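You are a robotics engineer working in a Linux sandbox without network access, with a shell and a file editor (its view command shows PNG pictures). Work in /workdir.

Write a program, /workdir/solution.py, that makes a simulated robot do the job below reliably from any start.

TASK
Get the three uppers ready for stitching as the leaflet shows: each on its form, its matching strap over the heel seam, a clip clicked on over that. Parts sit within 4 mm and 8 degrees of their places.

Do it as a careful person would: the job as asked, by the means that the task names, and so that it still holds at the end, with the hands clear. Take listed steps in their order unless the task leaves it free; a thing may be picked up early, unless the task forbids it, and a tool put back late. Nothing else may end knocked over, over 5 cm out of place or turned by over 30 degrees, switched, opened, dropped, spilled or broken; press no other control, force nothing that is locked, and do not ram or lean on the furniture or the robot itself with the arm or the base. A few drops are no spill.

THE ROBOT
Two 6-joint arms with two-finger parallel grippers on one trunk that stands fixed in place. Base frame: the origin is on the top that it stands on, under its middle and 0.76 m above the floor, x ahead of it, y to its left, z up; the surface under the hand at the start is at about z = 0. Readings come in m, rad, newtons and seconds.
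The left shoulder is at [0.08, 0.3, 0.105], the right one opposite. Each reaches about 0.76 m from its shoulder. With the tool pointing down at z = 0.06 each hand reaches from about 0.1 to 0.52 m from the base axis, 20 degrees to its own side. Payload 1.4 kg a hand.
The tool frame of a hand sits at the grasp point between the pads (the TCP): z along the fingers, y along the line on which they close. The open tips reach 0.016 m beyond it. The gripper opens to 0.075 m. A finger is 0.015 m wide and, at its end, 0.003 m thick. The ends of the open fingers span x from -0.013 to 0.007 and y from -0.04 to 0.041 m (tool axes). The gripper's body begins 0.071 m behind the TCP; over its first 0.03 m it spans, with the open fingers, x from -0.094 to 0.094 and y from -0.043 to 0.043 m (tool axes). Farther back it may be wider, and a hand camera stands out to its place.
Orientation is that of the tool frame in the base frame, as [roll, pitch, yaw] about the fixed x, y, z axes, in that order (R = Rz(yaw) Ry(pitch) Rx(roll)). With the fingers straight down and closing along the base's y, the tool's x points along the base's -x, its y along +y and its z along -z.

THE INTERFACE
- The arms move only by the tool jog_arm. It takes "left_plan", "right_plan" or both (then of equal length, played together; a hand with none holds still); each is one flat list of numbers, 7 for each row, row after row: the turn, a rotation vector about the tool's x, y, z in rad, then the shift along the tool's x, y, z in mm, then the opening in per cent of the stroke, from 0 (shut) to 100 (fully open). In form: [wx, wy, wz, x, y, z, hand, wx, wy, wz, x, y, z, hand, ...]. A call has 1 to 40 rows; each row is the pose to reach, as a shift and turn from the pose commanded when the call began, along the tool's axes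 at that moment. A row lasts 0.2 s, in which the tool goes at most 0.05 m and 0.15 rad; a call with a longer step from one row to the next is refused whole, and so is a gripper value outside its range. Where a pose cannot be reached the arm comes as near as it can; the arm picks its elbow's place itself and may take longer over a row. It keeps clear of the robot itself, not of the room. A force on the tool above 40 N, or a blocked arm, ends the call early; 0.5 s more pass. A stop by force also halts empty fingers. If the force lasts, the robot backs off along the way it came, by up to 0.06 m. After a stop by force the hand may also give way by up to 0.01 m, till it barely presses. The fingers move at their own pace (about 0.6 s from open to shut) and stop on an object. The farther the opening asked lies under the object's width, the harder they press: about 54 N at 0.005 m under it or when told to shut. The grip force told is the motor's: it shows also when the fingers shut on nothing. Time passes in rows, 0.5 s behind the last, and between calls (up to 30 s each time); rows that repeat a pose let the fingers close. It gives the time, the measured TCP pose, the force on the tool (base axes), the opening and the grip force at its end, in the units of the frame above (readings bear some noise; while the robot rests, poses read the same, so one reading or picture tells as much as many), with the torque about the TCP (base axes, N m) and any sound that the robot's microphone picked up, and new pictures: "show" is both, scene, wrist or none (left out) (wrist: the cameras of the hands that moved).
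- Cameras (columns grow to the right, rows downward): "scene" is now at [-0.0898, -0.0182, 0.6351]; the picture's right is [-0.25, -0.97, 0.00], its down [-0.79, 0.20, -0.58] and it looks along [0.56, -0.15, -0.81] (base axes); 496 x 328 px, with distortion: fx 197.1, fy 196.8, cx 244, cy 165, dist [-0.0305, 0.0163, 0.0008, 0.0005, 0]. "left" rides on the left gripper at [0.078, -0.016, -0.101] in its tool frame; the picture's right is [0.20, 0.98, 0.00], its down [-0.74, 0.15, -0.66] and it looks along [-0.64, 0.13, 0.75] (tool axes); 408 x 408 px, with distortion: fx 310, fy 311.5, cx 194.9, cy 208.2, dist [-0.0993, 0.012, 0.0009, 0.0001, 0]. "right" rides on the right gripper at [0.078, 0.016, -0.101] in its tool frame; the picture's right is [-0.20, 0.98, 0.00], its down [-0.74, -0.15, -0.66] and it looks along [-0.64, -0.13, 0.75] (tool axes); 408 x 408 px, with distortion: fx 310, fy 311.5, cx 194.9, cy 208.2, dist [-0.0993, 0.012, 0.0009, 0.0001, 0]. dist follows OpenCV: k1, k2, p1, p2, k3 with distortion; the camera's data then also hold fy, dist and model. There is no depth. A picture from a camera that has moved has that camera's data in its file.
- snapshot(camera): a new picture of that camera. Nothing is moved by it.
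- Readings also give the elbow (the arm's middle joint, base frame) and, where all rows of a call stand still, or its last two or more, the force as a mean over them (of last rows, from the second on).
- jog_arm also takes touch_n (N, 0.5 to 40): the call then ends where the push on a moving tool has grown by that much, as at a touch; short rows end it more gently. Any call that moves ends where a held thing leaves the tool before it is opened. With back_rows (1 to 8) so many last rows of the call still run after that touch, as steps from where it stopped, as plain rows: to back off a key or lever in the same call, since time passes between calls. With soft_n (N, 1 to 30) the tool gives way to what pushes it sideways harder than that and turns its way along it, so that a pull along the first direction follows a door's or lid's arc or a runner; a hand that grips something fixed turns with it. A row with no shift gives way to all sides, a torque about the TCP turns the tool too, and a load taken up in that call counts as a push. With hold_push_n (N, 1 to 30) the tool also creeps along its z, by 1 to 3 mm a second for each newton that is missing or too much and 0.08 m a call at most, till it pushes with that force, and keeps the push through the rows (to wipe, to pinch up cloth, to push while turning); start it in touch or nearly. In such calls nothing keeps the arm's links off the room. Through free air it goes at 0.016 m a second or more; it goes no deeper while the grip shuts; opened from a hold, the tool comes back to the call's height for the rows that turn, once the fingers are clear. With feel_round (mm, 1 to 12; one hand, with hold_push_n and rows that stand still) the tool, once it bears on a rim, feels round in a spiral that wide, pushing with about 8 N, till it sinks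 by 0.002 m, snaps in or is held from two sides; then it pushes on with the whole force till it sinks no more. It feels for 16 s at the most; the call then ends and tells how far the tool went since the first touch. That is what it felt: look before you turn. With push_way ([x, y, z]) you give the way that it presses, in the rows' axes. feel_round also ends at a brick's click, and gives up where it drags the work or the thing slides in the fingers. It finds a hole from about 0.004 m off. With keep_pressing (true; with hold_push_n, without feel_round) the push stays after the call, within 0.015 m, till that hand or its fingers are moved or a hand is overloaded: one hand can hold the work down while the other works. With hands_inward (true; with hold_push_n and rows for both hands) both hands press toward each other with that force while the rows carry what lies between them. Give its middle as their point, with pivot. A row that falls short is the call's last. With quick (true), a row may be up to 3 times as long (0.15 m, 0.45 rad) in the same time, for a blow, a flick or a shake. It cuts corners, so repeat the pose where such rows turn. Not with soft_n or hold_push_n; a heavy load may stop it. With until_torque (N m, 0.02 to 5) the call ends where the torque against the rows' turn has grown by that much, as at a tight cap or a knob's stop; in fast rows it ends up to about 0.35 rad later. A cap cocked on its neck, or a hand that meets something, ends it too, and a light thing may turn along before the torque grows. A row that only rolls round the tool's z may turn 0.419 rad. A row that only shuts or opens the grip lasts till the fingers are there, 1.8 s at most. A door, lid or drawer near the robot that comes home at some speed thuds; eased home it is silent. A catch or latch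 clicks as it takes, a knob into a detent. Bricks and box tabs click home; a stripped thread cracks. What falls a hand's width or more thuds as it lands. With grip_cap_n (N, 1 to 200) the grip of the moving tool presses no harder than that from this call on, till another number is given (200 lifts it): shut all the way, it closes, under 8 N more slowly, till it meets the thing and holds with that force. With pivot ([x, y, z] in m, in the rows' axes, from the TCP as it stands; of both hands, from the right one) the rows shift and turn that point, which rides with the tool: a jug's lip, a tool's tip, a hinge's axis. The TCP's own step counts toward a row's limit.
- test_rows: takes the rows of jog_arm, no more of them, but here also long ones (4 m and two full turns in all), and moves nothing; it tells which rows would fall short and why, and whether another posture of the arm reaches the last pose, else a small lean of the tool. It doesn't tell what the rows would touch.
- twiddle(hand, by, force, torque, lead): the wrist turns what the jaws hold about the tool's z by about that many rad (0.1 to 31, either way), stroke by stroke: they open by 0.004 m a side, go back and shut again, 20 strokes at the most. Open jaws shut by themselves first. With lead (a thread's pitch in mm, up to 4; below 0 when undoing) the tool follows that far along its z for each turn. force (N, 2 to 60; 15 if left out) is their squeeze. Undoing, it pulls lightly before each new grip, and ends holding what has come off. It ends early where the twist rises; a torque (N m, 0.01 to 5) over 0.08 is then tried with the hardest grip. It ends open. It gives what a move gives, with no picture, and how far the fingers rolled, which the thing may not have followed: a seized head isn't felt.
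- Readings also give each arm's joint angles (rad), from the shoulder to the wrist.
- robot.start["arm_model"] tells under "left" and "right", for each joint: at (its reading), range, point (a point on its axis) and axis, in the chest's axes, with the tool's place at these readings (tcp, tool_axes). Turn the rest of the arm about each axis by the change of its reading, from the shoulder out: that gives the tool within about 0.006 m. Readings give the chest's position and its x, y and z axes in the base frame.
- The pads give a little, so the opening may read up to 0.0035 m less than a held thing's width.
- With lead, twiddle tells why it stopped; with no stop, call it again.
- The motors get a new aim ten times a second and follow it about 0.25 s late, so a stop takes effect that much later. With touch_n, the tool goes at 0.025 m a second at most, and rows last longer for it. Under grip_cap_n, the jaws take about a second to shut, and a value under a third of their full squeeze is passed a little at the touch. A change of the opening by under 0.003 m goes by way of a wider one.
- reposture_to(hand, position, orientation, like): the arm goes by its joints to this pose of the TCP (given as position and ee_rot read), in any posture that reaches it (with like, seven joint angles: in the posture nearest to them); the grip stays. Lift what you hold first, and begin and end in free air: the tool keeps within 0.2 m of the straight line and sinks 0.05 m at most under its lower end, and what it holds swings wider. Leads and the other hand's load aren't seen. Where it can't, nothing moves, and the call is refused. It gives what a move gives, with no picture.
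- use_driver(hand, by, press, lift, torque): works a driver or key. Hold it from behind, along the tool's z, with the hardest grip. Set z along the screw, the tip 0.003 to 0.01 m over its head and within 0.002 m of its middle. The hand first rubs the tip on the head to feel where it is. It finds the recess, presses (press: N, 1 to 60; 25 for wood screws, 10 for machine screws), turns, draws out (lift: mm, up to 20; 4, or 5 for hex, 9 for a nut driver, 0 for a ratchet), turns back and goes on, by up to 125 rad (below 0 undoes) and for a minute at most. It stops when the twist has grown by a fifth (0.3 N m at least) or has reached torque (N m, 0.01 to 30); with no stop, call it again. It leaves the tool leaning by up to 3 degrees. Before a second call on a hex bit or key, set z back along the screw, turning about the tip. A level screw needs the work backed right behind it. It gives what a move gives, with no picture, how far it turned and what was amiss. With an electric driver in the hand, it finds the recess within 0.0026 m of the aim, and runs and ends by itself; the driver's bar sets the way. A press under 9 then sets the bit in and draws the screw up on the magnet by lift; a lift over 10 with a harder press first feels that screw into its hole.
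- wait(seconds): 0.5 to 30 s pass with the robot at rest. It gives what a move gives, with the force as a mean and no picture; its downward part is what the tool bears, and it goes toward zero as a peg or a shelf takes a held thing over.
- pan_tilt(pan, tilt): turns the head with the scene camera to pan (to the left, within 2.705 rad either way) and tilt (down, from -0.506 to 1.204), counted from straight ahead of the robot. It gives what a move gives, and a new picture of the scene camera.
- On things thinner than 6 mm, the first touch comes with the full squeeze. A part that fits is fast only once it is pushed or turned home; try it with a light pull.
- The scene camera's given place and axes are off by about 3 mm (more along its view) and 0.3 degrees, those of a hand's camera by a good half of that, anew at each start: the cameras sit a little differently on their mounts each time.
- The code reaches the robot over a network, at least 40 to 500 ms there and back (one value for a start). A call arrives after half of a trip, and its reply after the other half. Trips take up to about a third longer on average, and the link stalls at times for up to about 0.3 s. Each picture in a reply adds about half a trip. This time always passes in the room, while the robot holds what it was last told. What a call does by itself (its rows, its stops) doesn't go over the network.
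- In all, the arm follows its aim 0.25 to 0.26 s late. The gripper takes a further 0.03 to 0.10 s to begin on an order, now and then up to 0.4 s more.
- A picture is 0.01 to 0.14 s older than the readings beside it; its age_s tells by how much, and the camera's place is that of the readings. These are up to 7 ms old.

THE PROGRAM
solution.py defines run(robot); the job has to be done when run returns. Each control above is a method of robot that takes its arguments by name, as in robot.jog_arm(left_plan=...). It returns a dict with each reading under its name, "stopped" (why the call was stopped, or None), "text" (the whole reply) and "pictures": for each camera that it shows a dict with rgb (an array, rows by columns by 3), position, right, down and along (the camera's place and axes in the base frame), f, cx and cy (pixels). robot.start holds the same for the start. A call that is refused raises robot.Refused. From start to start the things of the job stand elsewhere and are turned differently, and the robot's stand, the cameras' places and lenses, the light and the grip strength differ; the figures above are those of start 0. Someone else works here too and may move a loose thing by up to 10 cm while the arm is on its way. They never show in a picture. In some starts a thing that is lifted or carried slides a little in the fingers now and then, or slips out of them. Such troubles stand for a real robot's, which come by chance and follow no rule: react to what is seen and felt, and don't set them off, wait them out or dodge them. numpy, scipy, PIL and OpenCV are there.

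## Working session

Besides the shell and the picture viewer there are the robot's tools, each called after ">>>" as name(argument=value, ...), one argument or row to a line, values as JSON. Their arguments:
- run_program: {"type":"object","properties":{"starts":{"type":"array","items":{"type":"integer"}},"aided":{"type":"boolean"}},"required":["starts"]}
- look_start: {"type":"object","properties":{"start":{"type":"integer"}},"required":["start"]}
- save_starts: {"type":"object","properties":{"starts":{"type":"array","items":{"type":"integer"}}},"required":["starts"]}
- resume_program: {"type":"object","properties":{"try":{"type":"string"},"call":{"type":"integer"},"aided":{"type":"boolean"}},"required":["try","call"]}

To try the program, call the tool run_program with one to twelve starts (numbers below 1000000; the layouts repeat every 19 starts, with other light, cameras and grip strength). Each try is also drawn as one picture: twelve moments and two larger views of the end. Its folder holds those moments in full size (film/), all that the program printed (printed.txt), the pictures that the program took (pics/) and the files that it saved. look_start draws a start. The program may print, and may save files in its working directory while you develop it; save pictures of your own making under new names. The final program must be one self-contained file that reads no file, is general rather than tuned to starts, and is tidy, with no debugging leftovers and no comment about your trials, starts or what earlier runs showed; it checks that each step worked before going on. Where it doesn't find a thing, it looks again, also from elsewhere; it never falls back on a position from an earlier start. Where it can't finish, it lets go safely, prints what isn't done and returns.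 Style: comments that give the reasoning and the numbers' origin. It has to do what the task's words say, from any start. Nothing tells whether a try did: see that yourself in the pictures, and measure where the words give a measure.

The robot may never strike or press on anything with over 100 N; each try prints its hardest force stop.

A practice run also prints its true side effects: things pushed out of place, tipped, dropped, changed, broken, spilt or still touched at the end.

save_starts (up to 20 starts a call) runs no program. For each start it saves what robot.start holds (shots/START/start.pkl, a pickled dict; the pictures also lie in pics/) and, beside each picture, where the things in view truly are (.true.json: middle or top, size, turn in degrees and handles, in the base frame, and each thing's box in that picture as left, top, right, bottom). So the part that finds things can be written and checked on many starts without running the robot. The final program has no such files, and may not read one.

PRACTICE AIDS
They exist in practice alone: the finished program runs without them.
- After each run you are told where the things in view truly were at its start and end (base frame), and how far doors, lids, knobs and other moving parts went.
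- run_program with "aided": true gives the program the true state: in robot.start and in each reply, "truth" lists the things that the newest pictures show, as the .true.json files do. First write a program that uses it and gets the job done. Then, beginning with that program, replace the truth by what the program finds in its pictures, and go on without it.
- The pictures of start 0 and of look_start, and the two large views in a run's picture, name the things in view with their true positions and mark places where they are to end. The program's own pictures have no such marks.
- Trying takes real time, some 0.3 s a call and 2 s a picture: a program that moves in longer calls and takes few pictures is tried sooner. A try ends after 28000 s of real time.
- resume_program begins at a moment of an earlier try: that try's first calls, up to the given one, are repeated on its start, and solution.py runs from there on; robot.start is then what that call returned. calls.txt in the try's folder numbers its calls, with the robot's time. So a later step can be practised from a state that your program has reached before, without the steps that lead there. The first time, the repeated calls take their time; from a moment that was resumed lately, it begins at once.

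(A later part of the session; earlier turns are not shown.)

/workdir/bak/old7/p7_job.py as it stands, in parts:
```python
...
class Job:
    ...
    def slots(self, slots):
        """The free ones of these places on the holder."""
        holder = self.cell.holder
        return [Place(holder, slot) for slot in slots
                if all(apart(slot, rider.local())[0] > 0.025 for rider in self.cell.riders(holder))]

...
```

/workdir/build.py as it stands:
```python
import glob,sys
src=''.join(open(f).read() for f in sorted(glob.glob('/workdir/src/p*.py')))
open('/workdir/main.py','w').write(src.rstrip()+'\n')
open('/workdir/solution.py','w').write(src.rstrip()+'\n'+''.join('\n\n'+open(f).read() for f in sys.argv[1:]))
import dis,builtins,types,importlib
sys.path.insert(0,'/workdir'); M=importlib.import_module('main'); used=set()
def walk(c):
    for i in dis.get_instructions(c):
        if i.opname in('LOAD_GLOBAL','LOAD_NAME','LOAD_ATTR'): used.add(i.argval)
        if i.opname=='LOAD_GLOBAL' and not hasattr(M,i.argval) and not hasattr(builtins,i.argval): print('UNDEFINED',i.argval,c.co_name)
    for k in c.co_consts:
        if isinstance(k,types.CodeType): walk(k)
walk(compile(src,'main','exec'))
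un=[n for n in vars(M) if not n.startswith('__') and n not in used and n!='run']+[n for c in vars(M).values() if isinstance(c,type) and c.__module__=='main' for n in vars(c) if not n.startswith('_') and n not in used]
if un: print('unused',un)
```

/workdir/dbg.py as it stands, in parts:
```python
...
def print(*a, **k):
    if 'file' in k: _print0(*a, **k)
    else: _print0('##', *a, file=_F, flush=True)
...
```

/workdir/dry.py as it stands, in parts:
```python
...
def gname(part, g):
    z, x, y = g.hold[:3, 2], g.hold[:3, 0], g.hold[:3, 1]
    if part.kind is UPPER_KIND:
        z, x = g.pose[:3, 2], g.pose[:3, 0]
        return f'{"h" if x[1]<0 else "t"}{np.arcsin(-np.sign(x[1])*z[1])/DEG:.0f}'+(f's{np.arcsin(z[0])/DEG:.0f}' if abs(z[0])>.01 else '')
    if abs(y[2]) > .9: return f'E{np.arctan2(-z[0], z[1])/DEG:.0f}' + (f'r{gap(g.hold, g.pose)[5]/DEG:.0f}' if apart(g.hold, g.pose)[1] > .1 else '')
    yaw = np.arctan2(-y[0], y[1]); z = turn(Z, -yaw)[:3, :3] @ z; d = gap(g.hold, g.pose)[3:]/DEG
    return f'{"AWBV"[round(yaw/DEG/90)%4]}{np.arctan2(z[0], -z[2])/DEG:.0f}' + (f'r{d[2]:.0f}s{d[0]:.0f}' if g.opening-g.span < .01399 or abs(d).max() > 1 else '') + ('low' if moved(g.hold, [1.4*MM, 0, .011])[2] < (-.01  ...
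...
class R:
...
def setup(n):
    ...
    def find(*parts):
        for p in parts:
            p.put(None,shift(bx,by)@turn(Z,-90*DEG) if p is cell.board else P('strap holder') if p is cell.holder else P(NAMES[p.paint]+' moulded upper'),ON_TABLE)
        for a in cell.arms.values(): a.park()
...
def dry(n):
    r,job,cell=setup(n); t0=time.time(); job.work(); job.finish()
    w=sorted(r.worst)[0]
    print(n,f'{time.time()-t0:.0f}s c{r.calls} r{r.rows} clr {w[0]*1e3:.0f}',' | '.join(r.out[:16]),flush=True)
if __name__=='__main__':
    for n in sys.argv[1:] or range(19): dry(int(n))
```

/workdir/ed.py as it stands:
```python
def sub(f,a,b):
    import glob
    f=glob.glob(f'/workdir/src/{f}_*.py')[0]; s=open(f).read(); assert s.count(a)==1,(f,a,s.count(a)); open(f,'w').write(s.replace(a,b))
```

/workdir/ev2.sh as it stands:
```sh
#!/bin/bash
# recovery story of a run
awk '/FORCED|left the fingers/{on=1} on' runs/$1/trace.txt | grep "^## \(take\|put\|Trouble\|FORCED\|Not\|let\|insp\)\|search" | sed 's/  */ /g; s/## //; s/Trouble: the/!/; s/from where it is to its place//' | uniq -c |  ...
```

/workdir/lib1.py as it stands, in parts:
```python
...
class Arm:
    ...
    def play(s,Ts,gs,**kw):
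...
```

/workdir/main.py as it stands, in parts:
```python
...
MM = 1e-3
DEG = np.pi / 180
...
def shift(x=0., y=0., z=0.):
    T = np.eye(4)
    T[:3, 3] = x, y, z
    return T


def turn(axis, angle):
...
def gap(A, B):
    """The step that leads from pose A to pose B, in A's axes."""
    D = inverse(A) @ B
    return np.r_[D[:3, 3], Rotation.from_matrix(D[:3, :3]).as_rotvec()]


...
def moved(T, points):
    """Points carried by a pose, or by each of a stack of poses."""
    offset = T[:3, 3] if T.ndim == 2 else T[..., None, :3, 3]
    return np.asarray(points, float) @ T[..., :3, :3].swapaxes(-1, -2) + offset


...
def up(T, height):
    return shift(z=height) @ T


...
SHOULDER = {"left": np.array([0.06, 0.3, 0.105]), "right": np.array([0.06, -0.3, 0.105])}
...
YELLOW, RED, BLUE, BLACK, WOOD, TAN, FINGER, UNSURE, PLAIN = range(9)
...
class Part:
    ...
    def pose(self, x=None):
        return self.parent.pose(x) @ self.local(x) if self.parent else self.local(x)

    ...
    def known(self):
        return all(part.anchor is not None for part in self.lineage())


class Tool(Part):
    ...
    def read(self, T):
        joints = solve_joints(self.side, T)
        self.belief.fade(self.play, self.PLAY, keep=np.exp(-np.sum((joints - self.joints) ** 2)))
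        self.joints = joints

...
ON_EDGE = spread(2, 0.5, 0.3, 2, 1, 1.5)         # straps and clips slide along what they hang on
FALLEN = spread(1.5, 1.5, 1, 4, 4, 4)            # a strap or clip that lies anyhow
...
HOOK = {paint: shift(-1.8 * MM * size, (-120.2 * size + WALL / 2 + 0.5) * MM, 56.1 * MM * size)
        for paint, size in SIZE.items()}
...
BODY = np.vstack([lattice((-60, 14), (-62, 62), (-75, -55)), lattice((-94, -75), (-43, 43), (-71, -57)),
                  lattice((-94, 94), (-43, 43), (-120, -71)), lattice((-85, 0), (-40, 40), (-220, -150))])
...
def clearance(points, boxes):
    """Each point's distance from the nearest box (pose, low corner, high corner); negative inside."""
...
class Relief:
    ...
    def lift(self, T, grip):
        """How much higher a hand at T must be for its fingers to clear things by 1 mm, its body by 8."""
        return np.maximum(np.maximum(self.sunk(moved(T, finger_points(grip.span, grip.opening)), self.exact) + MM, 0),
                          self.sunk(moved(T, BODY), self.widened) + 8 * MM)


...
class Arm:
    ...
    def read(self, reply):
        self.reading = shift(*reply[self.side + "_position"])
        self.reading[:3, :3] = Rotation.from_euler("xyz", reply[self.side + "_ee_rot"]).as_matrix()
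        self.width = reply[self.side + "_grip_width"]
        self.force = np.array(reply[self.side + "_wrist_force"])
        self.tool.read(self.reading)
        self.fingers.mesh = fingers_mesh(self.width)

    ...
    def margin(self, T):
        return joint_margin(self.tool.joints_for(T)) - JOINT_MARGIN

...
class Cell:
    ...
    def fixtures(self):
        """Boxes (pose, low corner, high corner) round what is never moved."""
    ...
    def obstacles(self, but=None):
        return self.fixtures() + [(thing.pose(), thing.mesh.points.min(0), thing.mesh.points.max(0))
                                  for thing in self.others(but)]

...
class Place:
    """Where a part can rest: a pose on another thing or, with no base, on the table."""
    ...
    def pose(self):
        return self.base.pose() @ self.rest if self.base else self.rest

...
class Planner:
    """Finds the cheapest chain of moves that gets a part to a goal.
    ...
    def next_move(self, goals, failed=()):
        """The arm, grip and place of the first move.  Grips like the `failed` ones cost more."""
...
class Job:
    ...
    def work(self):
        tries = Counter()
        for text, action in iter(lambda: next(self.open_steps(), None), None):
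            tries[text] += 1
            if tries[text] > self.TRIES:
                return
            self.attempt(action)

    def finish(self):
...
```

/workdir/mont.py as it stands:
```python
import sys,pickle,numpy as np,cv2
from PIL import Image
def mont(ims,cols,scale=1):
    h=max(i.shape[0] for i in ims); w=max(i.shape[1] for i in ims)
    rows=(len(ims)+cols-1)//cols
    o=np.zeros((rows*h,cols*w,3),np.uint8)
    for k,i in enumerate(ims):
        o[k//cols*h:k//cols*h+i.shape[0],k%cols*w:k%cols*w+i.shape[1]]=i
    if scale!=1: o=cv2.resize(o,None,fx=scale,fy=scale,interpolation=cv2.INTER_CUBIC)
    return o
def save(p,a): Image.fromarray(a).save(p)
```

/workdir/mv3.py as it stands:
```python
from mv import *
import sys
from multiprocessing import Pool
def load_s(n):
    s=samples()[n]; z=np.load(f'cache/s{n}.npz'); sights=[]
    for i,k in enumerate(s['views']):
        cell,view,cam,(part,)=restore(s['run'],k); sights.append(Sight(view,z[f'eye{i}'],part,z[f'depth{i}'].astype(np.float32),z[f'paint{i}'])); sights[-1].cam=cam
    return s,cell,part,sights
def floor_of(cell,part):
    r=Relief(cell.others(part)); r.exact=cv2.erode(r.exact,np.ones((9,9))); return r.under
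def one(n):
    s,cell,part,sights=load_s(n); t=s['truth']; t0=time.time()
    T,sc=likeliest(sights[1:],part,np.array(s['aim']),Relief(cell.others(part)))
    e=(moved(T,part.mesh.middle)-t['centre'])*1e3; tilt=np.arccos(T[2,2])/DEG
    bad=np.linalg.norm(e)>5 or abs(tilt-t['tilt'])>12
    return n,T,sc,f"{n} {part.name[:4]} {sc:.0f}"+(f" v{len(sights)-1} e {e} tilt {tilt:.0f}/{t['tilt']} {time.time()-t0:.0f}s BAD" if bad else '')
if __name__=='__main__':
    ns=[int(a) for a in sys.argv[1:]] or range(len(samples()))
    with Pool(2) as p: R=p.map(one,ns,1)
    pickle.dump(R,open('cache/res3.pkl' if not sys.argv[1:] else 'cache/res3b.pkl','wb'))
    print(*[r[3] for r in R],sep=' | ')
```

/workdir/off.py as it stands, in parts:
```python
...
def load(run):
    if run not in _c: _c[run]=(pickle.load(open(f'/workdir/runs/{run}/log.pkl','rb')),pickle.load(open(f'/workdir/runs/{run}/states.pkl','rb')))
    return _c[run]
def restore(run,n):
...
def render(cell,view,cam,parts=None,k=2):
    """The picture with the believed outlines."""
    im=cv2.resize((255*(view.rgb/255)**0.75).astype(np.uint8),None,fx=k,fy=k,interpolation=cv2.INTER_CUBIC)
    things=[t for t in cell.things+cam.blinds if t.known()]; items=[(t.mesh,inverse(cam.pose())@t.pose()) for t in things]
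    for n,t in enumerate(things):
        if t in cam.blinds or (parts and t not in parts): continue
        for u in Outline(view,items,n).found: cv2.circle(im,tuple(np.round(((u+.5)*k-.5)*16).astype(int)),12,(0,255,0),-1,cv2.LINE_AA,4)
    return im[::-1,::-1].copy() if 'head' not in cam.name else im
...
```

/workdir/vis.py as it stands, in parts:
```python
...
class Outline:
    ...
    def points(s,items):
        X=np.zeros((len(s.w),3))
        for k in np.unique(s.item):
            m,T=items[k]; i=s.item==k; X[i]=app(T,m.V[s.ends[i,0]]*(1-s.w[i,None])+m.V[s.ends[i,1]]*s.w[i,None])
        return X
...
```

```bash
cd /workdir; free -m; ps aux --sort=-rss | head -8 | cut -c1-160; for d in runs/023_start3[89] runs/023_start47 runs/024_start48 runs/024_start56 runs/026*; do echo $d $(stat -c '%y' $d/solution.py | cut -c12-19) $(stat -c '%y' $d/trace.txt | cut -c12-19) $(grep '^c' $d/trace.txt | tail -1 | cut -c1-14); done; for n in 58 59 60 61 68; do echo == $n; ./ev2.sh 026_start$n 130 | grep -v "^let go\|^inspect" | head -24; done
```

```text
               total        used        free      shared  buff/cache   available
Mem:            3987         342        3293          13         588        3644
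Swap:              0           0           0
USER       PID %CPU %MEM    VSZ   RSS TTY      STAT START   TIME COMMAND
root         1  0.2  0.2  63204 12196 ?        S<Ll Dec21   1:21 /process_api --firecracker-init --addr 0.0.0.0:2024 --max-ws-buffer-size 32768 --block-local-co
agent      751  0.0  0.1   6024  5056 ?        Ss   Dec21   0:00 bash /dev/fd/3
agent     6077  0.0  0.1   7112  4212 ?        R    00:52   0:00 ps aux --sort=-rss
agent     6073  0.0  0.0   6024  3336 ?        S    00:52   0:00 bash /dev/fd/3
agent     6079  0.0  0.0   7696  3308 ?        S    00:52   0:00 cut -c1-160
agent     6078  0.0  0.0   7696  3264 ?        S    00:52   0:00 head -8
runs/023_start38 22:06:22 22:24:23 c447 t646 r n1
runs/023_start39 22:05:17 22:25:01 c401 t723 r n7
runs/023_start47 22:05:23 22:23:34 c410 t636 r n1
runs/024_start48 22:41:01 22:55:56 c410 t660 r n1
runs/024_start56 22:41:35 22:55:27 c407 t620 r n7
runs/026_start57 00:27:36 00:42:15 c348 t728 r n1
runs/026_start58 00:27:52 00:51:01 c672 t1292 r n
runs/026_start59 00:27:52 00:51:02 c684 t1361 r n
runs/026_start60 00:27:37 00:50:50 c717 t1160 r n
runs/026_start61 00:27:37 00:51:01 c605 t1300 r n
runs/026_start68 00:27:36 00:51:01 c673 t1365 r n
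== 58
FORCED drop red strap row 1
! red strap has left the fingers.
 search43 c133 holder True 5s 166/207 167/208 170/209 97/137 166/205 None [ 250.4 -681.9 -0.5 -0.4 -0. -54.8] sig 0.3
 search44 c133 red strap True 0s 31/34 holder [ 301.4 -708.5 63.1 0.6 -0.1 -53.9] sig 0.3
take red strap right A10 from holder [ 301.4 -708.5 63.1 0.6 -0.1 -53.9]
put red strap on red upper [ 224.1 -217.7 67. -0.1 0.2 -90.3] tilt 0
take black strap right A10 from holder [ 244.2 -625. 63.4 0.7 -0.2 -55.2]
put black strap on black upper [ 223.8 -332.8 68.5 -0.1 0.2 -90.4] tilt 0
take blue strap right A10 from holder [ 272.2 -665.7 63.6 0.1 0.2 -54.9]
put blue strap on blue upper [ 224.5 -448.2 70.1 -0.1 0.2 -90.6] tilt 0
FORCED drop blue strap row 0
! blue strap has left the fingers.
 search63 c225 holder True 6s 184/210 184/211 201/213 114/129 186/212 None [ 250.3 -682.1 -0.5 -0.4 -0.1 -54.7] sig 0.3
 search64 c225 blue strap True 0s 38/38 holder [ 271.6 -667.2 63.1 1. -0.2 -55.9] sig 0.3
take blue strap right A10 from holder [ 271.6 -667.2 63.1 1. -0.2 -55.9]
put blue strap on blue upper [ 224.4 -448.3 70.1 -0.1 0.2 -90.5] tilt 0
take clip right A10 from holder [ 203.9 -655.6 39.8 0.3 -1.2 -52.8]
put clip on red upper [ 224. -217.5 68.9 0.2 0.1 89.7] tilt 0
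FORCED drop clip row 29
! clip has left the fingers.
 search81 c281 clip False 0s
take clip right V-90r34s12low from None [ 260. -214.2 34.4 -101.6 -34.3 33.7]
put clip on None [292.1 -93. 6.1 -79.5 -79.5 62.1] tilt 0
take clip right E30r-0 from None [299.1 -93.3 6.7 -74.4 -84.6 59.6]
== 59
FORCED drop red strap row 18
! red strap has left the fingers.
take red strap right E-105 from None [ 307.4 -317.1 34.7 123.9 -19.7 -127.3]
! fingers closed to 23.2 mm on the red strap.
take red strap right E-105 from None [ 320.1 -315.9 37.3 114.2 -19.6 -127. ]
! fingers closed to 22.7 mm on the red strap.
take black upper right h8 from board [ 337.6 -335.2 12. -0. 0.1 -90.6]
put black upper on None [ 348.4 -32.4 0. -0. -0. -120. ] tilt 0
take red strap right B-70 from None [ 331.5 -316.6 38.6 -120.9 12.7 132.6]
put red strap on None [ 228. -91.9 7.5 -110.4 29.6 110.4] tilt 0
take black upper right h8 from None [ 348.4 -32.4 0. -0. -0. -120. ]
 search76 c299 black upper True 12s 93/107 79/105 56/152 110/125 59/149 57/99 220/220 220/220 70/136 213/213 None [ 419.9 -58.6 -0
! black upper has moved.
take black upper right h8 from None [ 419.9 -58.6 -0.5 0.2 0.7 -120.6]
put black upper on board [ 337.4 -333.8 12.1 -0. 0.1 -90. ] tilt 0
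take red strap right A60 from None [ 229.6 -91.7 10.7 -103.7 37.7 122.8]
put red strap on holder [ 300.5 -706.9 63.5 0. -0. -61.3] tilt 25
take red strap right A10 from holder [ 300.6 -708. 63.5 0.1 0.1 -61.2]
put red strap on red upper [ 219.7 -216.9 66.7 -0. 0.1 -90.1] tilt 0
take black strap right A10 from holder [ 255.3 -623.9 63.7 0.6 -0.1 -61.6]
put black strap on black upper [ 219.7 -331.8 68.3 -0.1 0.1 -90.6] tilt 0
FORCED drop black strap row 6
! black strap has left the fingers.
take black strap right B-105r-17s23low from None [ 315.9 -432.8 35.7 -69.9 64.3 3.9]
== 60
FORCED drop red strap row 0
! red strap has left the fingers.
 search44 c136 holder True 5s 87/90 86/90 87/90 82/120 141/178 None [ 178.2 -523. -0.1 -0. -0. -92. ] sig 0.3
 search45 c136 red strap True 0s 41/41 holder [ 201.2 -570.9 63.5 0.3 0.1 -92.2] sig 0.3
      9 Trouble: no grip gets the red strap .
Not done GIVEN UP the red strap over its seam
take black strap right A0 from holder [ 204.9 -476.5 63.6 -0. -0.2 -91.6]
put black strap on holder [ 204.1 -476.8 63.6 -0.1 -0.2 87.6] tilt 25
FORCED drop black strap row 7
! black strap has left the fingers.
 search50 c152 holder True 6s 83/96 82/96 118/180 131/178 61/139 None [ 176.9 -523.6 -0.1 -0.1 -0. -92.4] sig 0.3
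 search51 c152 black strap False 0s
 search53 c154 holder True 7s 178/216 172/211 177/216 205/215 118/130 None [ 177.1 -524.3 -0.2 0.1 0.1 -92.6] sig 0.3
 search54 c154 black strap False 0s
 search56 c156 holder True 3s 147/151 148/152 147/151 84/169 81/167 None [ 176.3 -523.2 -0.1 0. -0.1 -92.4] sig 0.3
 search57 c156 black strap False 0s 1/1
take black strap right V120r0s0low from None [ 190.1 -419.2 3.9 29.6 133.4 87.8]
put black strap on None [ 305.9 -586.4 6.5 86.3 -23.1 -23.7] tilt 0
take black strap right V70 from None [ 305.7 -585.9 4.2 90.7 -24.3 -23.1]
put black strap on holder [ 203.6 -478. 63.6 -0. -0.1 87.4] tilt 0
take black strap right B0 from holder [ 203.1 -477.8 63.7 0. -0.1 87.4]
put black strap on black upper [ 176.4 -227.8 68.2 0. 0.2 -89.8] tilt 0
take blue strap right A0 from holder [ 202. -523.6 63.7 0.2 -0. -92.4]
put blue strap on blue upper [ 176. -343. 69.5 0. 0.2 -90. ] tilt 0
== 61
FORCED drop red strap row 12
! red strap has left the fingers.
 search49 c137 red strap False 0s
Trouble: no grip gets the red strap .
take blue upper right h8 from board [ 347.3 -344.5 11.9 -0. 0.1 -89.9]
put blue upper on None [ 354.6 -528.1 0. -0. -0. -120. ] tilt 0
Trouble: no grip gets the red strap .
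take black upper right h8 from board [ 344.2 -230.4 12. -0.1 0.1 -90.1]
put black upper on None [353.1 71.9 0. 0. 0. 60. ] tilt 0
      2 Trouble: no grip gets the red strap .
take red strap right W-120r34s12 from None [ 149.9 -321.7 7.7 50.8 -108.6 -85.1]
! fingers closed to 2.4 mm on the red strap.
take red strap right E-165r-17 from None [ 142.3 -323.8 7. 40. -101.3 -105.9]
! fingers closed to 2.1 mm on the red strap.
take red strap right E-165r-17 from None [ 132.5 -319.2 6. 59.6 -97.5 -107.8]
! fingers met something 4 mm before the red strap.
Not done GIVEN UP the red strap out of the way
take black upper right h8 from None [353.1 71.9 0. 0. 0. 60. ]
put black upper on board [ 343.8 -230.8 12. -0.2 0.1 -89.9] tilt 0
take blue upper right h8 from None [ 354.6 -528.1 0. -0. -0. -120. ]
put blue upper on board [ 347.2 -346.1 12.1 -0.2 0.1 -89.9] tilt 0
      5 ! red strap is nowhere to be seen.
== 68
FORCED drop red strap row 23
! red strap has left the fingers.
 search56 c191 red strap False 0s 10/21
take red strap right B-10 from None [ 194.6 -222.2 72. 10.8 8.3 -100.6]
put red strap on red upper [ 179.7 -210.8 67. -0. 0.2 -89.4] tilt 0
take black strap right A5 from holder [ 110. -582.3 63.8 0.4 -0. -120.9]
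put black strap on black upper [ 179.4 -325.6 68.3 -0. 0.2 -89.7] tilt 0
take blue strap right A10 from holder [ 86.9 -623.3 63.7 0.1 -0.1 -121.3]
put blue strap on blue upper [ 180.8 -440.9 69.6 -0. 0.2 -90. ] tilt 0
FORCED drop blue strap row 2
! blue strap has left the fingers.
 search81 c326 holder True 5s 85/92 85/92 86/122 86/123 35/164 None [ 64.1 -610.5 -0.1 -0. -0. -121. ] sig 0.3
 search82 c326 blue strap True 0s 45/45 holder [ 75.5 -639.7 63.6 0.1 0.3 -121.3] sig 0.3
take blue strap right A10 from holder [ 75.5 -639.7 63.6 0.1 0.3 -121.3]
put blue strap on blue upper [ 180.7 -440.9 69.6 -0. 0.2 -90.1] tilt 0
take clip right A10 from holder [ 67.7 -556.2 39.7 0.2 -1.3 -119.8]
put clip on red upper [ 178.8 -209.7 68.9 0.2 0. 90.7] tilt 0
FORCED drop clip row 24
! clip has left the fingers.
take clip right E-135r0 from None [ 260.7 -313. 34.8 52.6 106.9 45.5]
! fingers met something 15 mm before the clip.
take clip right E30r-0 from None [ 260. -312. 33.8 -110.7 55.3 -69.1]
 search109 c440 clip True 1s 54/59 40/54 54/59 43/53 46/54 right hand [ 260.5 -310.5 106.7 -79.2 60.5 -55.5] sig 2.092567549035326
put clip on None [ 246. -25.2 6.1 -101.3 27.2 -21.2] tilt 0
```

```bash
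cd /workdir; for d in runs/0[12]*; do [ -f $d/trace.txt ] || continue; grep -q FORCED $d/trace.txt && continue; awk -v d=$(basename $d) '/^## (take|put)/{last=$2" "$3" "$4} /^c[0-9]+ t/{pos=$0} /has left the fingers/{split(pos,a,"[][]"); split(pos,b," "); print d, last, b[2], b[4], a[2]}' $d/trace.txt; done | sed 's/  */ /g' | head -50; cat > t.py <<'E'
from off import *
E
ls runs/026_start60
```

```text
014_start7 t119 n9 311.1 -235.3 147.2
014_start7 t323 n23 272.5 -478.3 221.7
015_start15 t101 n13 303. -234.3 75.4
015_start17 t501 n11 182.5 -369.4 169. 
016_start15 put red strap t239 n12 215.7 -344.3 139.3
016_start17 put blue upper t146 n29 278.5 124.9 205. 
016_start17 take blue upper t179 n6 252.4 232.8 66.8
016_start17 put red upper t328 n24 255.2 -116.1 73. 
017_start17 put red upper t217 n24 350.4 -445.6 158.8
017_start3 put blue strap t452 n14 169.7 -347. 171.5
017_start3 put blue strap t561 n1 288.6 -536. 74.2
017_start3 put blue strap t697 n18 205.4 -518.1 125.9
020_start13 take red strap t279 n15 276.8 -398.2 160.8
020_start14 take blue strap t372 n13 180.2 -680.6 130.7
020_start2 put red upper t210 n24 375.5 -549.4 153.1
023_start43 put blue upper t168 n24 249.1 -153.1 152.1
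024_start49 take black strap t364 n9 105.1 -588.2 124.6
025_start49 take blue upper t141 n6 322.2 86.2 56.9
025_start49 put blue upper t228 n30 325.4 -6.1 154.4
025_start53 put blue upper t159 n26 289.3 115.3 180.8
025_start53 put blue upper t219 n27 278.7 134.5 208. 
log.pkl
pics
printed.txt
solution.py
states.pkl
trace.txt
```

```bash
cd /workdir; grep -n "## take red strap" -B3 -A32 runs/026_start60/trace.txt | grep -v "^[0-9]*-c[0-9]" | head -24 | cut -c1-170; grep "## inspect" runs/026_start60/trace.txt | head -3;  grep "^## put . *upper\|^## put [a-z]* upper" runs/026_start60/trace.txt | head -3
```

```text
149-  search37 c121 red strap True 0s 33/44 holder [ 198.9 -571.1   63.5    0.1   -0.1  -92.7] sig 0.3
150-  search38 c121 black strap True 0s 50/50 14/18 holder [ 203.4 -476.6   63.7    0.1    0.   -92.3] sig 0.3
151-  search39 c121 blue strap True 0s 48/48 4/34 holder [ 201.2 -523.9   63.6    0.2    0.1  -92.5] sig 0.3
152:## take red strap right A0 from holder [ 198.9 -571.1   63.5    0.1   -0.1  -92.7]
154-  fit40 c123 holder:182/184 red strap:39/41 black strap:0/0 blue strap:43/43 clip:0/0 clip:43/46 clip:36/43 board:0/0 fingers:166/166 cam [ 0.6 -0.3 -0.3 -0.2 -0.2 -0
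156-  fit41 c125 holder:189/190 red strap:45/47 black strap:0/0 blue strap:49/49 clip:0/0 clip:49/51 clip:42/47 board:0/0 fingers:166/166 cam [-0.  -0.2 -0.  -0.1  0.  -0
164-  fit42 c133 red strap:54/59 board:0/0 cam [-0.  0. -0.  0.  0. -0.]
165-## hold red strap [-0.2 -0.1  0.4 -1.4 -0.2 -0.2]
166-## put red strap on blue upper [ 176.3 -341.1   69.5    0.2   -0.    90.1] tilt 0
167-## FORCED drop red strap row 0
169-## Trouble: the red strap has left the fingers.
171-  fit43 c136 board:0/0 fingers:175/175 cam [-0. -0. -0. -0.  0. -0.]
172-  search44 c136 holder True 5s 87/90 86/90 87/90 82/120 141/178 None [ 178.2 -523.    -0.1   -0.    -0.   -92. ] sig 0.3
173-  search45 c136 red strap True 0s 41/41 holder [ 201.2 -570.9   63.5    0.3    0.1  -92.2] sig 0.3
174-## Trouble: no grip gets the red strap from where it is to its place.
175-## Trouble: no grip gets the red strap from where it is to its place.
176-## Trouble: no grip gets the red strap from where it is to its place.
177-## Trouble: no grip gets the red strap from where it is to its place.
178-## Trouble: no grip gets the red strap from where it is to its place.
179-## Trouble: no grip gets the red strap from where it is to its place.
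180-## Trouble: no grip gets the red strap from where it is to its place.
181-## Trouble: no grip gets the red strap from where it is to its place.
182-## Trouble: no grip gets the red strap from where it is to its place.
183-## Not done GIVEN UP the red strap over its seam
## inspect black upper [-0.3  0.3  0.   0.   0.   0. ]
## inspect blue upper [ 0.1 -0.3  0.   0.   0.  -0.2]
## inspect red upper [-0.1  1.1  0.   0.   0.  -0.1]
## put black upper on board [ 293.3 -227.9   11.9    0.1    0.2  -89.7] tilt 0
## put blue upper on board [ 297.2 -342.9   11.6    0.1    0.2  -89.8] tilt 0
## put red upper on board [ 291.  -111.6   12.2    0.1    0.2  -89.6] tilt 0
```

```bash
cd /workdir; tail -3 runs/026_start60/trace.txt | cut -c1-200; cat > t.py <<'E'
from off import *
from dry import gname
cell,view,cam,subs=restore('026_start60',46)
p=cell.straps[RED]; print(p.pose()[:3,3]*1e3, p.parent.name)
P=Planner(cell,p); u=cell.uppers[RED]
def show(T0,tag):
  print(tag)
  for g in p.kind.grips:
    T=T0@g.pose; m=min(P.arms[0].margin(T),P.arms[0].margin(up(T,0.027))); l=P.relief.lift(T,g)
    if m>-0.08 and l<0.015: print('  ',gname(p,g),f'm{m:.2f} room {clearance(moved(T,BODY[::3]),P.fixtures).min()*1e3:.0f} {clearance(moved(T,BODY),P.fixtures).min()*1e3:.0f} lift {l*1e3:.1f}',end=';')
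  print()
show(p.pose(),'take'); show(u.pose()@HOOK[RED],'goal')
try: print(P.next_move([Place(u,HOOK[RED],ON_EDGE)])[2].base.name)
except Trouble as t: print(t)
E
python3 t.py
```

```text
END clip [ 149.3 -569.3   39.4] -90.9 holder
arm [-0.8  0.7 -0.1  1.5 -1.6 -3.3 -0.1  0.5  0.3]
## calls 717 cpu 369 time 1160.3
[ 201. -571.   64.] holder
take
   A-20 m-0.07 room 180 168 lift 0.0;   A-15 m0.02 room 168 159 lift 0.0;   A-10 m0.10 room 157 150 lift 0.0;   A-5 m0.19 room 146 142 lift 0.0;   A0 m0.28 room 136 135 lift 0.0;   A5 m0.36 room 127 127 lift 0.0;   A10 m0.45 room 120 118 lift 0.0;   A15 m0.54 room 113 108 lift 0.0;   A20 m0.62 room 107 100 lift 0.0;   A25 m0.71 room 103 94 lift 0.0;   A30 m0.79 room 99 89 lift 0.0;   A35 m0.77 room 93 84 lift 0.0;   A40 m0.69 room 84 80 lift 8.5;   W-30 m-0.03 room 136 136 lift 12.2;   W-25 m0.03 room 151 151 lift 11.0;   W-20 m0.09 room 167 165 lift 10.9;   W-15 m0.14 room 175 175 lift 10.8;   W-10 m0.20 room 179 176 lift 10.7;   W-5 m0.25 room 177 172 lift 10.5;   W0 m0.29 room 176 169 lift 10.3;   W5 m0.34 room 175 165 lift 10.5;   W10 m0.38 room 174 159 lift 10.7;   W15 m0.42 room 168 153 lift 10.8;   W20 m0.46 room 161 147 lift 10.9;   W25 m0.50 room 153 142 lift 11.0;   W30 m0.53 room 147 137 lift 12.3;   W35 m0.56 room 141 132 lift 12.4;   W40 m0.58 room 135 129 lift 12.5;   W45 m0.60 room 130 126 lift 12.6;   W50 m0.62 room 127 124 lift 12.6;   W55 m0.62 room 124 123 lift 12.5;   W60 m0.52 room 123 123 lift 12.4;   W70 m0.35 room 123 118 lift 11.4;   V-60 m0.53 room 108 107 lift 13.2;   V-55 m0.56 room 110 108 lift 13.0;   V-50 m0.51 room 113 110 lift 12.6;   V-45 m0.46 room 117 112 lift 12.6;   V-40 m0.41 room 121 115 lift 12.5;   V-35 m0.37 room 126 118 lift 12.4;   V-30 m0.32 room 131 122 lift 12.3;   V-25 m0.28 room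 136 126 lift 11.0;   V-20 m0.23 room 142 131 lift 10.9;   V-15 m0.18 room 147 135 lift 10.8;   V-10 m0.14 room 153 140 lift 10.7;   V-5 m0.09 room 158 145 lift 10.5;   V0 m0.04 room 159 150 lift 10.3;   V5 m-0.01 room 161 155 lift 10.5;   V10 m-0.07 room 163 160 lift 10.7;
goal
   A-35 m-0.06 room 20 20 lift 12.9;   B-30 m-0.05 room 88 70 lift 9.1;   B-25 m0.01 room 88 70 lift 8.0;   B-20 m0.07 room 89 70 lift 7.0;   B-15 m0.13 room 89 70 lift 5.9;   B-10 m0.19 room 77 66 lift 4.9;   B-5 m0.25 room 65 57 lift 3.8;   B0 m0.31 room 54 50 lift 2.7;   B5 m0.37 room 43 43 lift 1.7;   B10 m0.42 room 35 35 lift 0.7;   B15 m0.48 room 29 29 lift 0.0;   B20 m0.53 room 25 21 lift 0.0;   B25 m0.58 room 22 20 lift 0.0;   B30 m0.61 room 20 20 lift 0.0;   B35 m0.56 room 20 20 lift 0.0;   B40 m0.50 room 20 20 lift 10.6;   W-40 m-0.04 room 103 103 lift 12.5;   W-35 m0.01 room 119 106 lift 12.4;   W-30 m0.05 room 108 96 lift 12.2;   W-25 m0.10 room 96 86 lift 12.0;   W-20 m0.15 room 85 77 lift 11.8;   W-15 m0.19 room 74 68 lift 11.4;   W-10 m0.23 room 64 60 lift 11.1;   W-5 m0.27 room 54 52 lift 10.7;   W0 m0.31 room 46 46 lift 10.3;   W5 m0.34 room 38 37 lift 10.2;   W10 m0.37 room 32 30 lift 10.2;   W15 m0.40 room 28 25 lift 10.1;   W20 m0.42 room 25 24 lift 10.0;   W25 m0.44 room 24 24 lift 10.9;   W30 m0.45 room 23 23 lift 10.9;   W35 m0.46 room 23 23 lift 10.9;   W40 m0.45 room 23 23 lift 10.8;   W45 m0.44 room 23 23 lift 12.5;   W50 m0.42 room 23 23 lift 12.5;   W55 m0.37 room 23 23 lift 12.4;   W60 m0.24 room 23 23 lift 12.3;   V-60 m0.41 room 23 23 lift 12.3;   V-55 m0.43 room 23 23 lift 12.4;   V-50 m0.43 room 23 23 lift 12.5;   V-45 m0.43 room 23 23 lift 12.5;   V-40 m0.43 room 23 23 lift 10.8;   V-35 m0.43 room 23 23 lift 10.9;   V-30 m0.42 room 23 23 lift 10.9;   V-25 m0.40 room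 23 23 lift 10.9;   V-20 m0.38 room 24 24 lift 10.0;   V-15 m0.36 room 26 24 lift 10.1;   V-10 m0.31 room 29 28 lift 10.2;   V-5 m0.24 room 36 35 lift 10.2;   V0 m0.17 room 43 43 lift 10.3;   V5 m0.09 room 50 49 lift 10.7;   V10 m0.02 room 57 55 lift 11.1;   V15 m-0.05 room 65 62 lift 11.4;   V-70 m0.35 room 23 23 lift 13.3;
no grip gets the red strap from where it is to its place
```

```bash
cd /workdir; cat > t.py <<'E'
from off import *
np.set_printoptions(precision=3)
(start,log),states=load('026_start57')
for k in range(188,198):
    c,a,r=log[k]; print(k+1,np.array(a['right_plan'][-7:]).round(2),r['right_joint angles'],r['right_wrist_force'],r['right_wrist_torque'], r['right_position'])
print(log[195][2]['text'])
E
python3 t.py; ls runs/026_start57/film | head -20
```

```text
189 [   0.21    0.03    1.56  -16.2  -206.71   16.76    0.  ] [-0.744, 0.485, 0.0, 1.445, 1.115, 1.689, 0.745] [-0.5, 0.3, 0.4] [0.02, 0.05, 0.01] [0.3498, -0.5531, 0.064]
190 [ 0.01 -0.   -0.    0.12 -0.65  4.01  0.  ] [-0.744, 0.494, 0.0, 1.454, 1.107, 1.696, 0.747] [-0.1, 0.5, -0.5] [0.02, 0.0, -0.02] [0.3488, -0.5534, 0.0584]
191 [ 0.   -0.   -0.    0.29 -0.05  3.99  0.  ] [-0.744, 0.497, 0.0, 1.461, 1.093, 1.695, 0.747] [0.8, 0.2, -0.5] [0.04, 0.04, 0.02] [0.3495, -0.5541, 0.0551]
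192 [ 0.   -0.   -0.    0.7  -0.5   3.94  0.  ] [-0.744, 0.497, 0.0, 1.48, 1.075, 1.7, 0.745] [0.5, -0.5, 0.1] [0.03, -0.02, 0.01] [0.3481, -0.5541, 0.0506]
193 [ 0.   -0.   -0.    0.69  0.31  3.94  0.  ] [-0.744, 0.496, 0.0, 1.506, 1.042, 1.707, 0.745] [1.7, -1.1, 0.7] [-0.19, 0.03, -0.04] [0.3485, -0.5555, 0.0448]
194 [ 0.    0.   -0.    1.55  0.03  3.82  0.  ] [-0.744, 0.494, 0.0, 1.51, 1.037, 1.705, 0.745] [0.8, -0.1, 2.3] [-0.3, 0.0, -0.04] [0.348, -0.5554, 0.0441]
195 [ 0.    0.01 -0.    1.5   0.32  3.83  0.  ] [-0.742, 0.492, 0.0, 1.517, 1.026, 1.709, 0.745] [-1.1, 0.8, 1.5] [-0.17, -0.01, 0.0] [0.3489, -0.5556, 0.0428]
196 [ 0.    0.01  0.    1.63 -0.22  3.81  0.  ] [-0.742, 0.492, 0.0, 1.518, 1.025, 1.709, 0.745] [0.0, 0.5, 0.9] [-0.28, -0.03, 0.01] [0.349, -0.5557, 0.0425]
197 [ 0.    0.    0.   -1.17  0.03 -8.1   0.  ] [-0.744, 0.492, 0.0, 1.513, 1.04, 1.709, 0.745] [-0.4, 1.2, 0.2] [-0.11, 0.03, -0.01] [0.3469, -0.5545, 0.0442]
198 [  0.   0.   0.   0.   0.   0. 100.] [-0.744, 0.496, 0.0, 1.51, 1.042, 1.707, 0.745] [-1.0, 0.4, 0.2] [-0.03, 0.0, -0.04] [0.3468, -0.5543, 0.0436]
time: 348.2
left_position: [0.3054, 0.4735, 0.1706]
left_ee_rot: [3.142, 0.382, -2.533]
left_wrist_force: [-0.1, 0.0, 0.3]
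left_wrist_torque: [0.02, -0.01, 0.01]
left_grip_width: 0.0752
left_finger_force: 0.0
left_joint angles: [-0.616, -0.065, 0.0, 1.71, 1.114, 1.569, -0.007]
left_elbow: [0.064, 0.3028, 0.3691]
right_position: [0.349, -0.5557, 0.0425]
right_ee_rot: [-3.114, 0.171, 1.65]
right_wrist_force: [0.0, 0.5, 0.9]
right_wrist_torque: [-0.28, -0.03, 0.01]
right_grip_width: 0.055
right_finger_force: 50.2
right_joint angles: [-0.742, 0.492, 0.0, 1.518, 1.025, 1.709, 0.745]
right_elbow: [0.1654, -0.3999, 0.3379]
right joints allow a turn about the tool's z of: [1.222, -2.967]
chest position: [-0.0002, 0.0001, 0.1049]
chest axes: [[1.0, 0.0, 0.0], [0.0, 1.0, 0.0], [0.0, 0.0, 1.0]]
head pan, tilt: [-0.7, 0.981]
00_0s.png
01_43s.png
02_72s.png
03_105s.png
04_134s.png
05_171s.png
06_214s.png
07_276s.png
08_362s.png
09_494s.png
10_627s.png
11_729s.png
```

```bash
cd /workdir; cat > t.py <<'E'
from off import *
(start,log),states=load('026_start57')
ims=[]
for n in (63,64,65,66):
    cell,view,cam,subs=restore('026_start57',n)
    im=render(cell,view,cam,k=2); ims.append(cv2.resize(im,None,fx=.6,fy=.6,interpolation=cv2.INTER_AREA))
a=np.array(Image.open('runs/026_start57/film/09_494s.png').convert('RGB')); b=np.array(Image.open('runs/026_start57/film/11_729s.png').convert('RGB')); print(a.shape)
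h,w=a.shape[:2]
A=cv2.resize(a[int(.1*h):int(.85*h),int(.35*w):int(.9*w)],(490,490),interpolation=cv2.INTER_CUBIC); B=cv2.resize(b[int(.5*h):int(.95*h),int(.55*w):int(.9*w)],(490,490),interpolation=cv2.INTER_CUBIC)
Image.fromarray(np.vstack([np.hstack([ims[0],ims[1]]),np.hstack([A,B])])).save('v/a.png')
E
python3 t.py
```

```text
(400, 640, 3)
```

View /workdir/v/a.png

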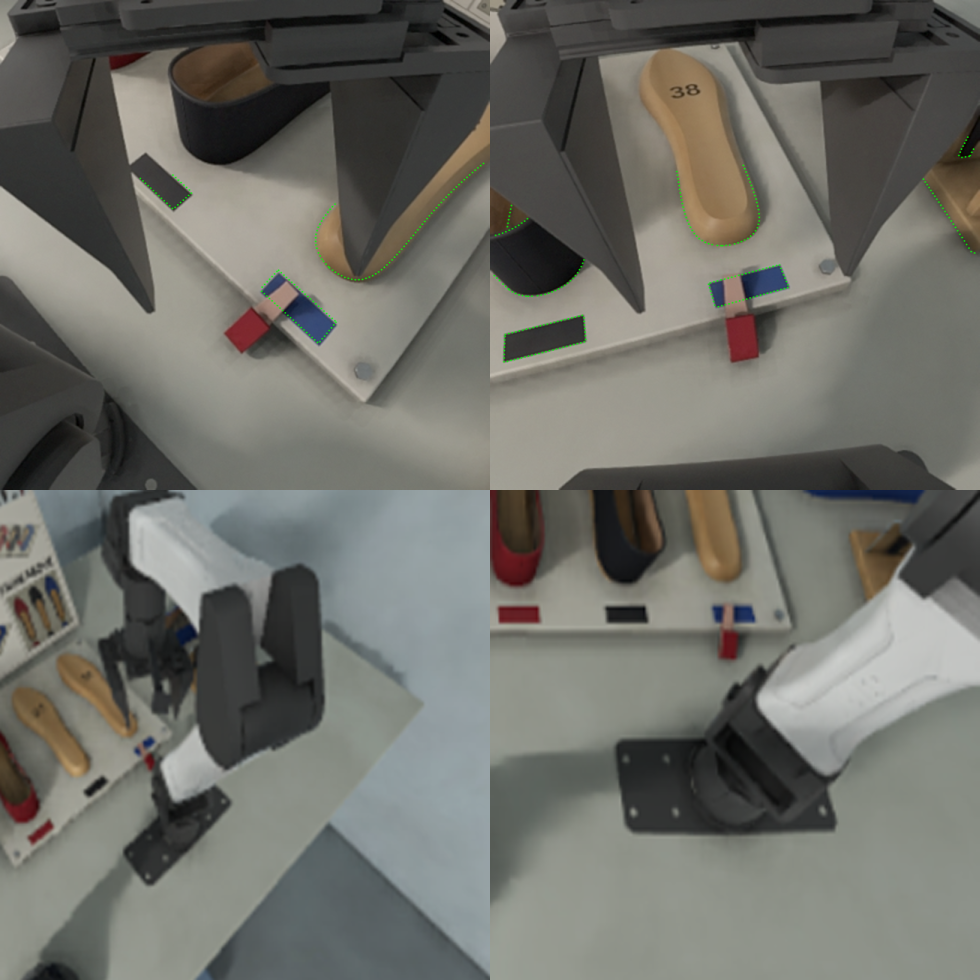

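```bash
cd /workdir; export OMP_NUM_THREADS=1 OPENBLAS_NUM_THREADS=1; python3 gr.py > v/g0.txt; cat > e1.py <<'E'
from ed import sub
sub('p6','''        for shoulder in SHOULDER.values():  # each arm's foot plate and first two joints
            boxes += [(shift(*shoulder[:2]), np.array([-0.05, -0.1, 0]), np.array([0.05, 0.1, 0.025])),
                      (shift(*shoulder[:2]), np.array([-0.05, -0.05, 0]), np.array([0.055, 0.05, 0.15]))]
''','''        for shoulder in SHOULDER.values():  # each arm's foot plate, its column and the shoulder's motor
            boxes += [(shift(*shoulder[:2]), np.array([-x, -y, low]), np.array([x, y, high]))
                      for x, y, low, high in [(0.04, 0.1, 0, 0.025), (0.04, 0.045, 0, 0.14), (0.054, 0.05, 0.085, 0.122)]]
''')
sub('p7','''        # At a fallen part the hand has no second look to go by, so it keeps 12 mm from the fixtures.
        spare = 12 * MM if self.part.sigma is FALLEN else self.SPARE
''','')
sub('p7','self.kind.give, spare)','self.kind.give, self.SPARE)')
sub('p7','moved(T, BODY[::3])','moved(T, BODY)')
E
python3 e1.py; python3 build.py dbg.py; time python3 gr.py > v/g1.txt; cat v/g0.txt; echo; cat v/g1.txt
```

```text
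unused ['poses', 'shifts']
Still running in the background as job /tmp/bash_jobs.1000/c5d11df0d536 (pid 6540).
```

```bash
cd /workdir; cat /tmp/bash_jobs.1000/c5d11df0d536/stderr; python3 - <<'E'
a,b=[open(f'v/g{k}.txt').read().strip().split(' | ') for k in (0,1)]
for x,y in zip(a,b):
    if x.split()[1]!=y.split()[1] or 'NONE' in y: print(x,'->',y)
print(len(a),sum('NONE' in x for x in a),sum('NONE' in x for x in b))
import re
print([sum(int(m) for m in re.findall(r' (\d+)s',' '.join(v))) for v in (a,b)])
E
grep -h -B1 "has moved" runs/0[12]*/trace.txt | grep -c "has moved"; for f in $(grep -l "has moved" runs/01[5-9]*/trace.txt runs/02*/trace.txt); do awk -v f=$(dirname $f | cut -c6-) '/^## take/{t=$0} /search.*True/{s=$0} /has moved/{split(t,a,"[][]"); split(s,b,"[][]"); print f, $4, $5, a[2], "->", b[2]}' $f; done | sed 's/  */ /g' | cut -c1-140
```

```text
real	7m43.469s
user	14m53.343s
sys	0m5.030s
7s rW60r-34s12^5>hold 4.4 18s -> 7s rW60r-17s12^6>hold 4.3 13s
8c rW5^0>goal 0.3 15s -> 8c rA5^0>goal 0.2
15c rA80^0>hold 2.1 -> 15c rA70^1>hold 2.1
20c NONE [ 107. -339.    7.] -> 20c NONE [ 107. -339.    7.]
32c rA10^0>goal 0.1 -> 32c rA5^0>goal 0.3
34s rV-60r-17s12^5>red  5.8 -> 34s rW70^1>hold 3.8
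47s rW-45r0s0^0>hold 4.1 -> 47s rW-55^0>hold 5.9 13s
53s NONE [ 221. -285.   34.] 13s -> 53s NONE [ 221. -285.   34.] 12s
55c NONE [ 111. -286.    7.] -> 55c NONE [ 111. -286.    7.]
59s rW-90r34s-12low^6>tab 8.5 -> 59s rW-105r34s-22low^6>tab 9.4
60c rB-60r-17s-12low^1>hold 3.1 15s -> 60c rB-60r-17s-12^0>hold 3.1 23s
67 3 3
[1595, 1646]
12
015_start15 the red -> 
016_start17 blue strap 62.4 -469. 44.4 3.5 -3.2 -150. -> 88.5 -506.9 6.5 86.6 20.8 21.4
016_start4 black upper 339.4 17.4 0. 0. -0. -89.2 -> 340.1 77.3 12. 0.5 -15.5 78.5
016_start4 black upper 340.1 77.3 12. 0.5 -15.5 78.5 -> 375. 76.3 0.1 0.1 0.1 -86.1
017_start7 black upper 197. -22.5 -0. -0. 0. 87.5 -> 193.9 12.4 0. 0. -0.1 86.9
018_start0 black strap 264.4 -185.5 38. -72.9 18.4 2.1 -> 278. -210.1 27. 79.1 83.5 70.7
018_start1 red strap 323.5 -322.8 36.4 -14.5 -86.8 -31.7 -> 323.5 -322.8 36.4 -14.5 -86.8 -31.7
018_start6 black strap 313.7 -241.4 45.8 -1.6 -106.1 -141.5 -> 288.8 -286.5 34.2 79.2 -45.1 -46.1
023_start38 clip has 200.7 -622.4 39.1 -0.3 -1.4 -93.5 -> 200.7 -622. 39.4 0.2 -0.1 85.8
026_start59 black upper 348.4 -32.4 0. -0. -0. -120. -> 419.9 -58.6 -0.5 0.2 0.7 -120.6
```

```bash
cd /workdir; export OMP_NUM_THREADS=1 OPENBLAS_NUM_THREADS=1; cat > mc.py <<'E'
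"""Dry runs on perturbed layouts with arm errors: mc.py first last [move]"""
from dry import *
import dry as D
from multiprocessing import Pool
MOVE=float(sys.argv[3]) if len(sys.argv)>3 else 0.01
def one(seed):
    rng=np.random.default_rng(seed); n=seed%19
    r,job,cell=setup(n); find=cell.find
    for a in cell.arms.values():
        s=slice(a.tool.play.stop,a.tool.slots.stop); cell.belief.x[s]=rng.normal(size=15)*np.sqrt(np.diag(cell.belief.P)[s])
    def find2(*parts):
        find(*parts)
        cell.board.anchor=shift(0.005,0.001)@shift(*rng.normal(size=2)*0.003)@cell.board.anchor
        for p in [cell.holder,*cell.uppers.values()]:
            A=p.anchor; far=MOVE if rng.random()<0.5 else 0.01
            for _ in range(50):
                d=rng.normal(size=2); d*=far*np.sqrt(rng.random())/np.linalg.norm(d); p.anchor=shift(*d)@A@turn(Z,rng.normal()*4*DEG)
                pts=moved(p.pose(),p.mesh.points[::3]); pts[:,2]=0.005
                if clearance(pts,cell.obstacles(p)[1:]).min()>0.01: break
            else: p.anchor=A
        info.append(gap(np.eye(4),cell.holder.pose())[[0,1,5]]*[1e3,1e3,57.3])
    info=[]; cell.find=find2
    t0=time.time()
    try: job.work(); job.finish()
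    except Exception as e: r.out.append('EXC '+repr(e))
    o=[x for x in r.out]; bad=any(x.startswith(('Trouble','Not','EXC','unreach')) for x in o)
    moves=sum(not x.startswith(('Trouble','Not','EXC','unreach')) for x in o)
    if bad or moves>11 or '-v' in sys.argv: print(seed,'L',n,info[0],f'{time.time()-t0:.0f}s',' | '.join(x[:60] for x in dict.fromkeys(o) if not x.endswith(('h8','A10')))[:330],flush=True)
    return moves,bad
if __name__=='__main__':
    with Pool(2) as p: res=p.map(one,range(int(sys.argv[1]),int(sys.argv[2])),1)
    print('runs',len(res),'bad',sum(b for _,b in res),'moves',Counter(m for m,_ in res))
E
cat > t.py <<'E'
from off import *
from dry import gname
for run,n in [('026_start57',58),('026_start57',80),('026_start57',100)]:
    (start,log),states=load(run)
    for k in range(n-3,n+25):
        cell,view,cam,subs=restore(run,k); p=cell.straps[RED]
        if p.known(): break
    else: print('none'); continue
    print(k,gap(np.eye(4),p.pose())*U)
E
python3 t.py; grep -n "red strap" runs/026_start61/trace.txt | head -3 | cut -c1-100; timeout 560 python3 mc.py 0 38 0.01
```

```text
none
none
145:  search37 c117 red strap True 0s 31/32 holder [ 214.3 -575.6   63.1    0.5   -0.1  -51.9] sig 0
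148:## take red strap right A10 from holder [ 214.3 -575.4   63.1    0.4   -0.1  -51.9]
150:  fit40 c119 holder:172/172 red strap:46/46 black strap:0/0 blue strap:47/48 clip:0/0 clip:48/51
31 L 12 [ 146. -520.  -92.] 18s bluUL h8>[353. 130.] | Trouble: no grip gets the red upper from where it is to its  | Not done: the red upper on its form; the red strap over its 
runs 38 bad 1 moves Counter({10: 21, 9: 16, 3: 1})Traceback (most recent call last):
  File "/workdir/t.py", line 6, in <module>
    cell,view,cam,subs=restore(run,k); p=cell.straps[RED]
                       ~~~~~~~^^^^^^^
  File "/workdir/off.py", line 18, in restore
    (start,log),states=load(run); st=states[n]; PARTS.clear()
                                     ~~~~~~^^^
KeyError: 116
```

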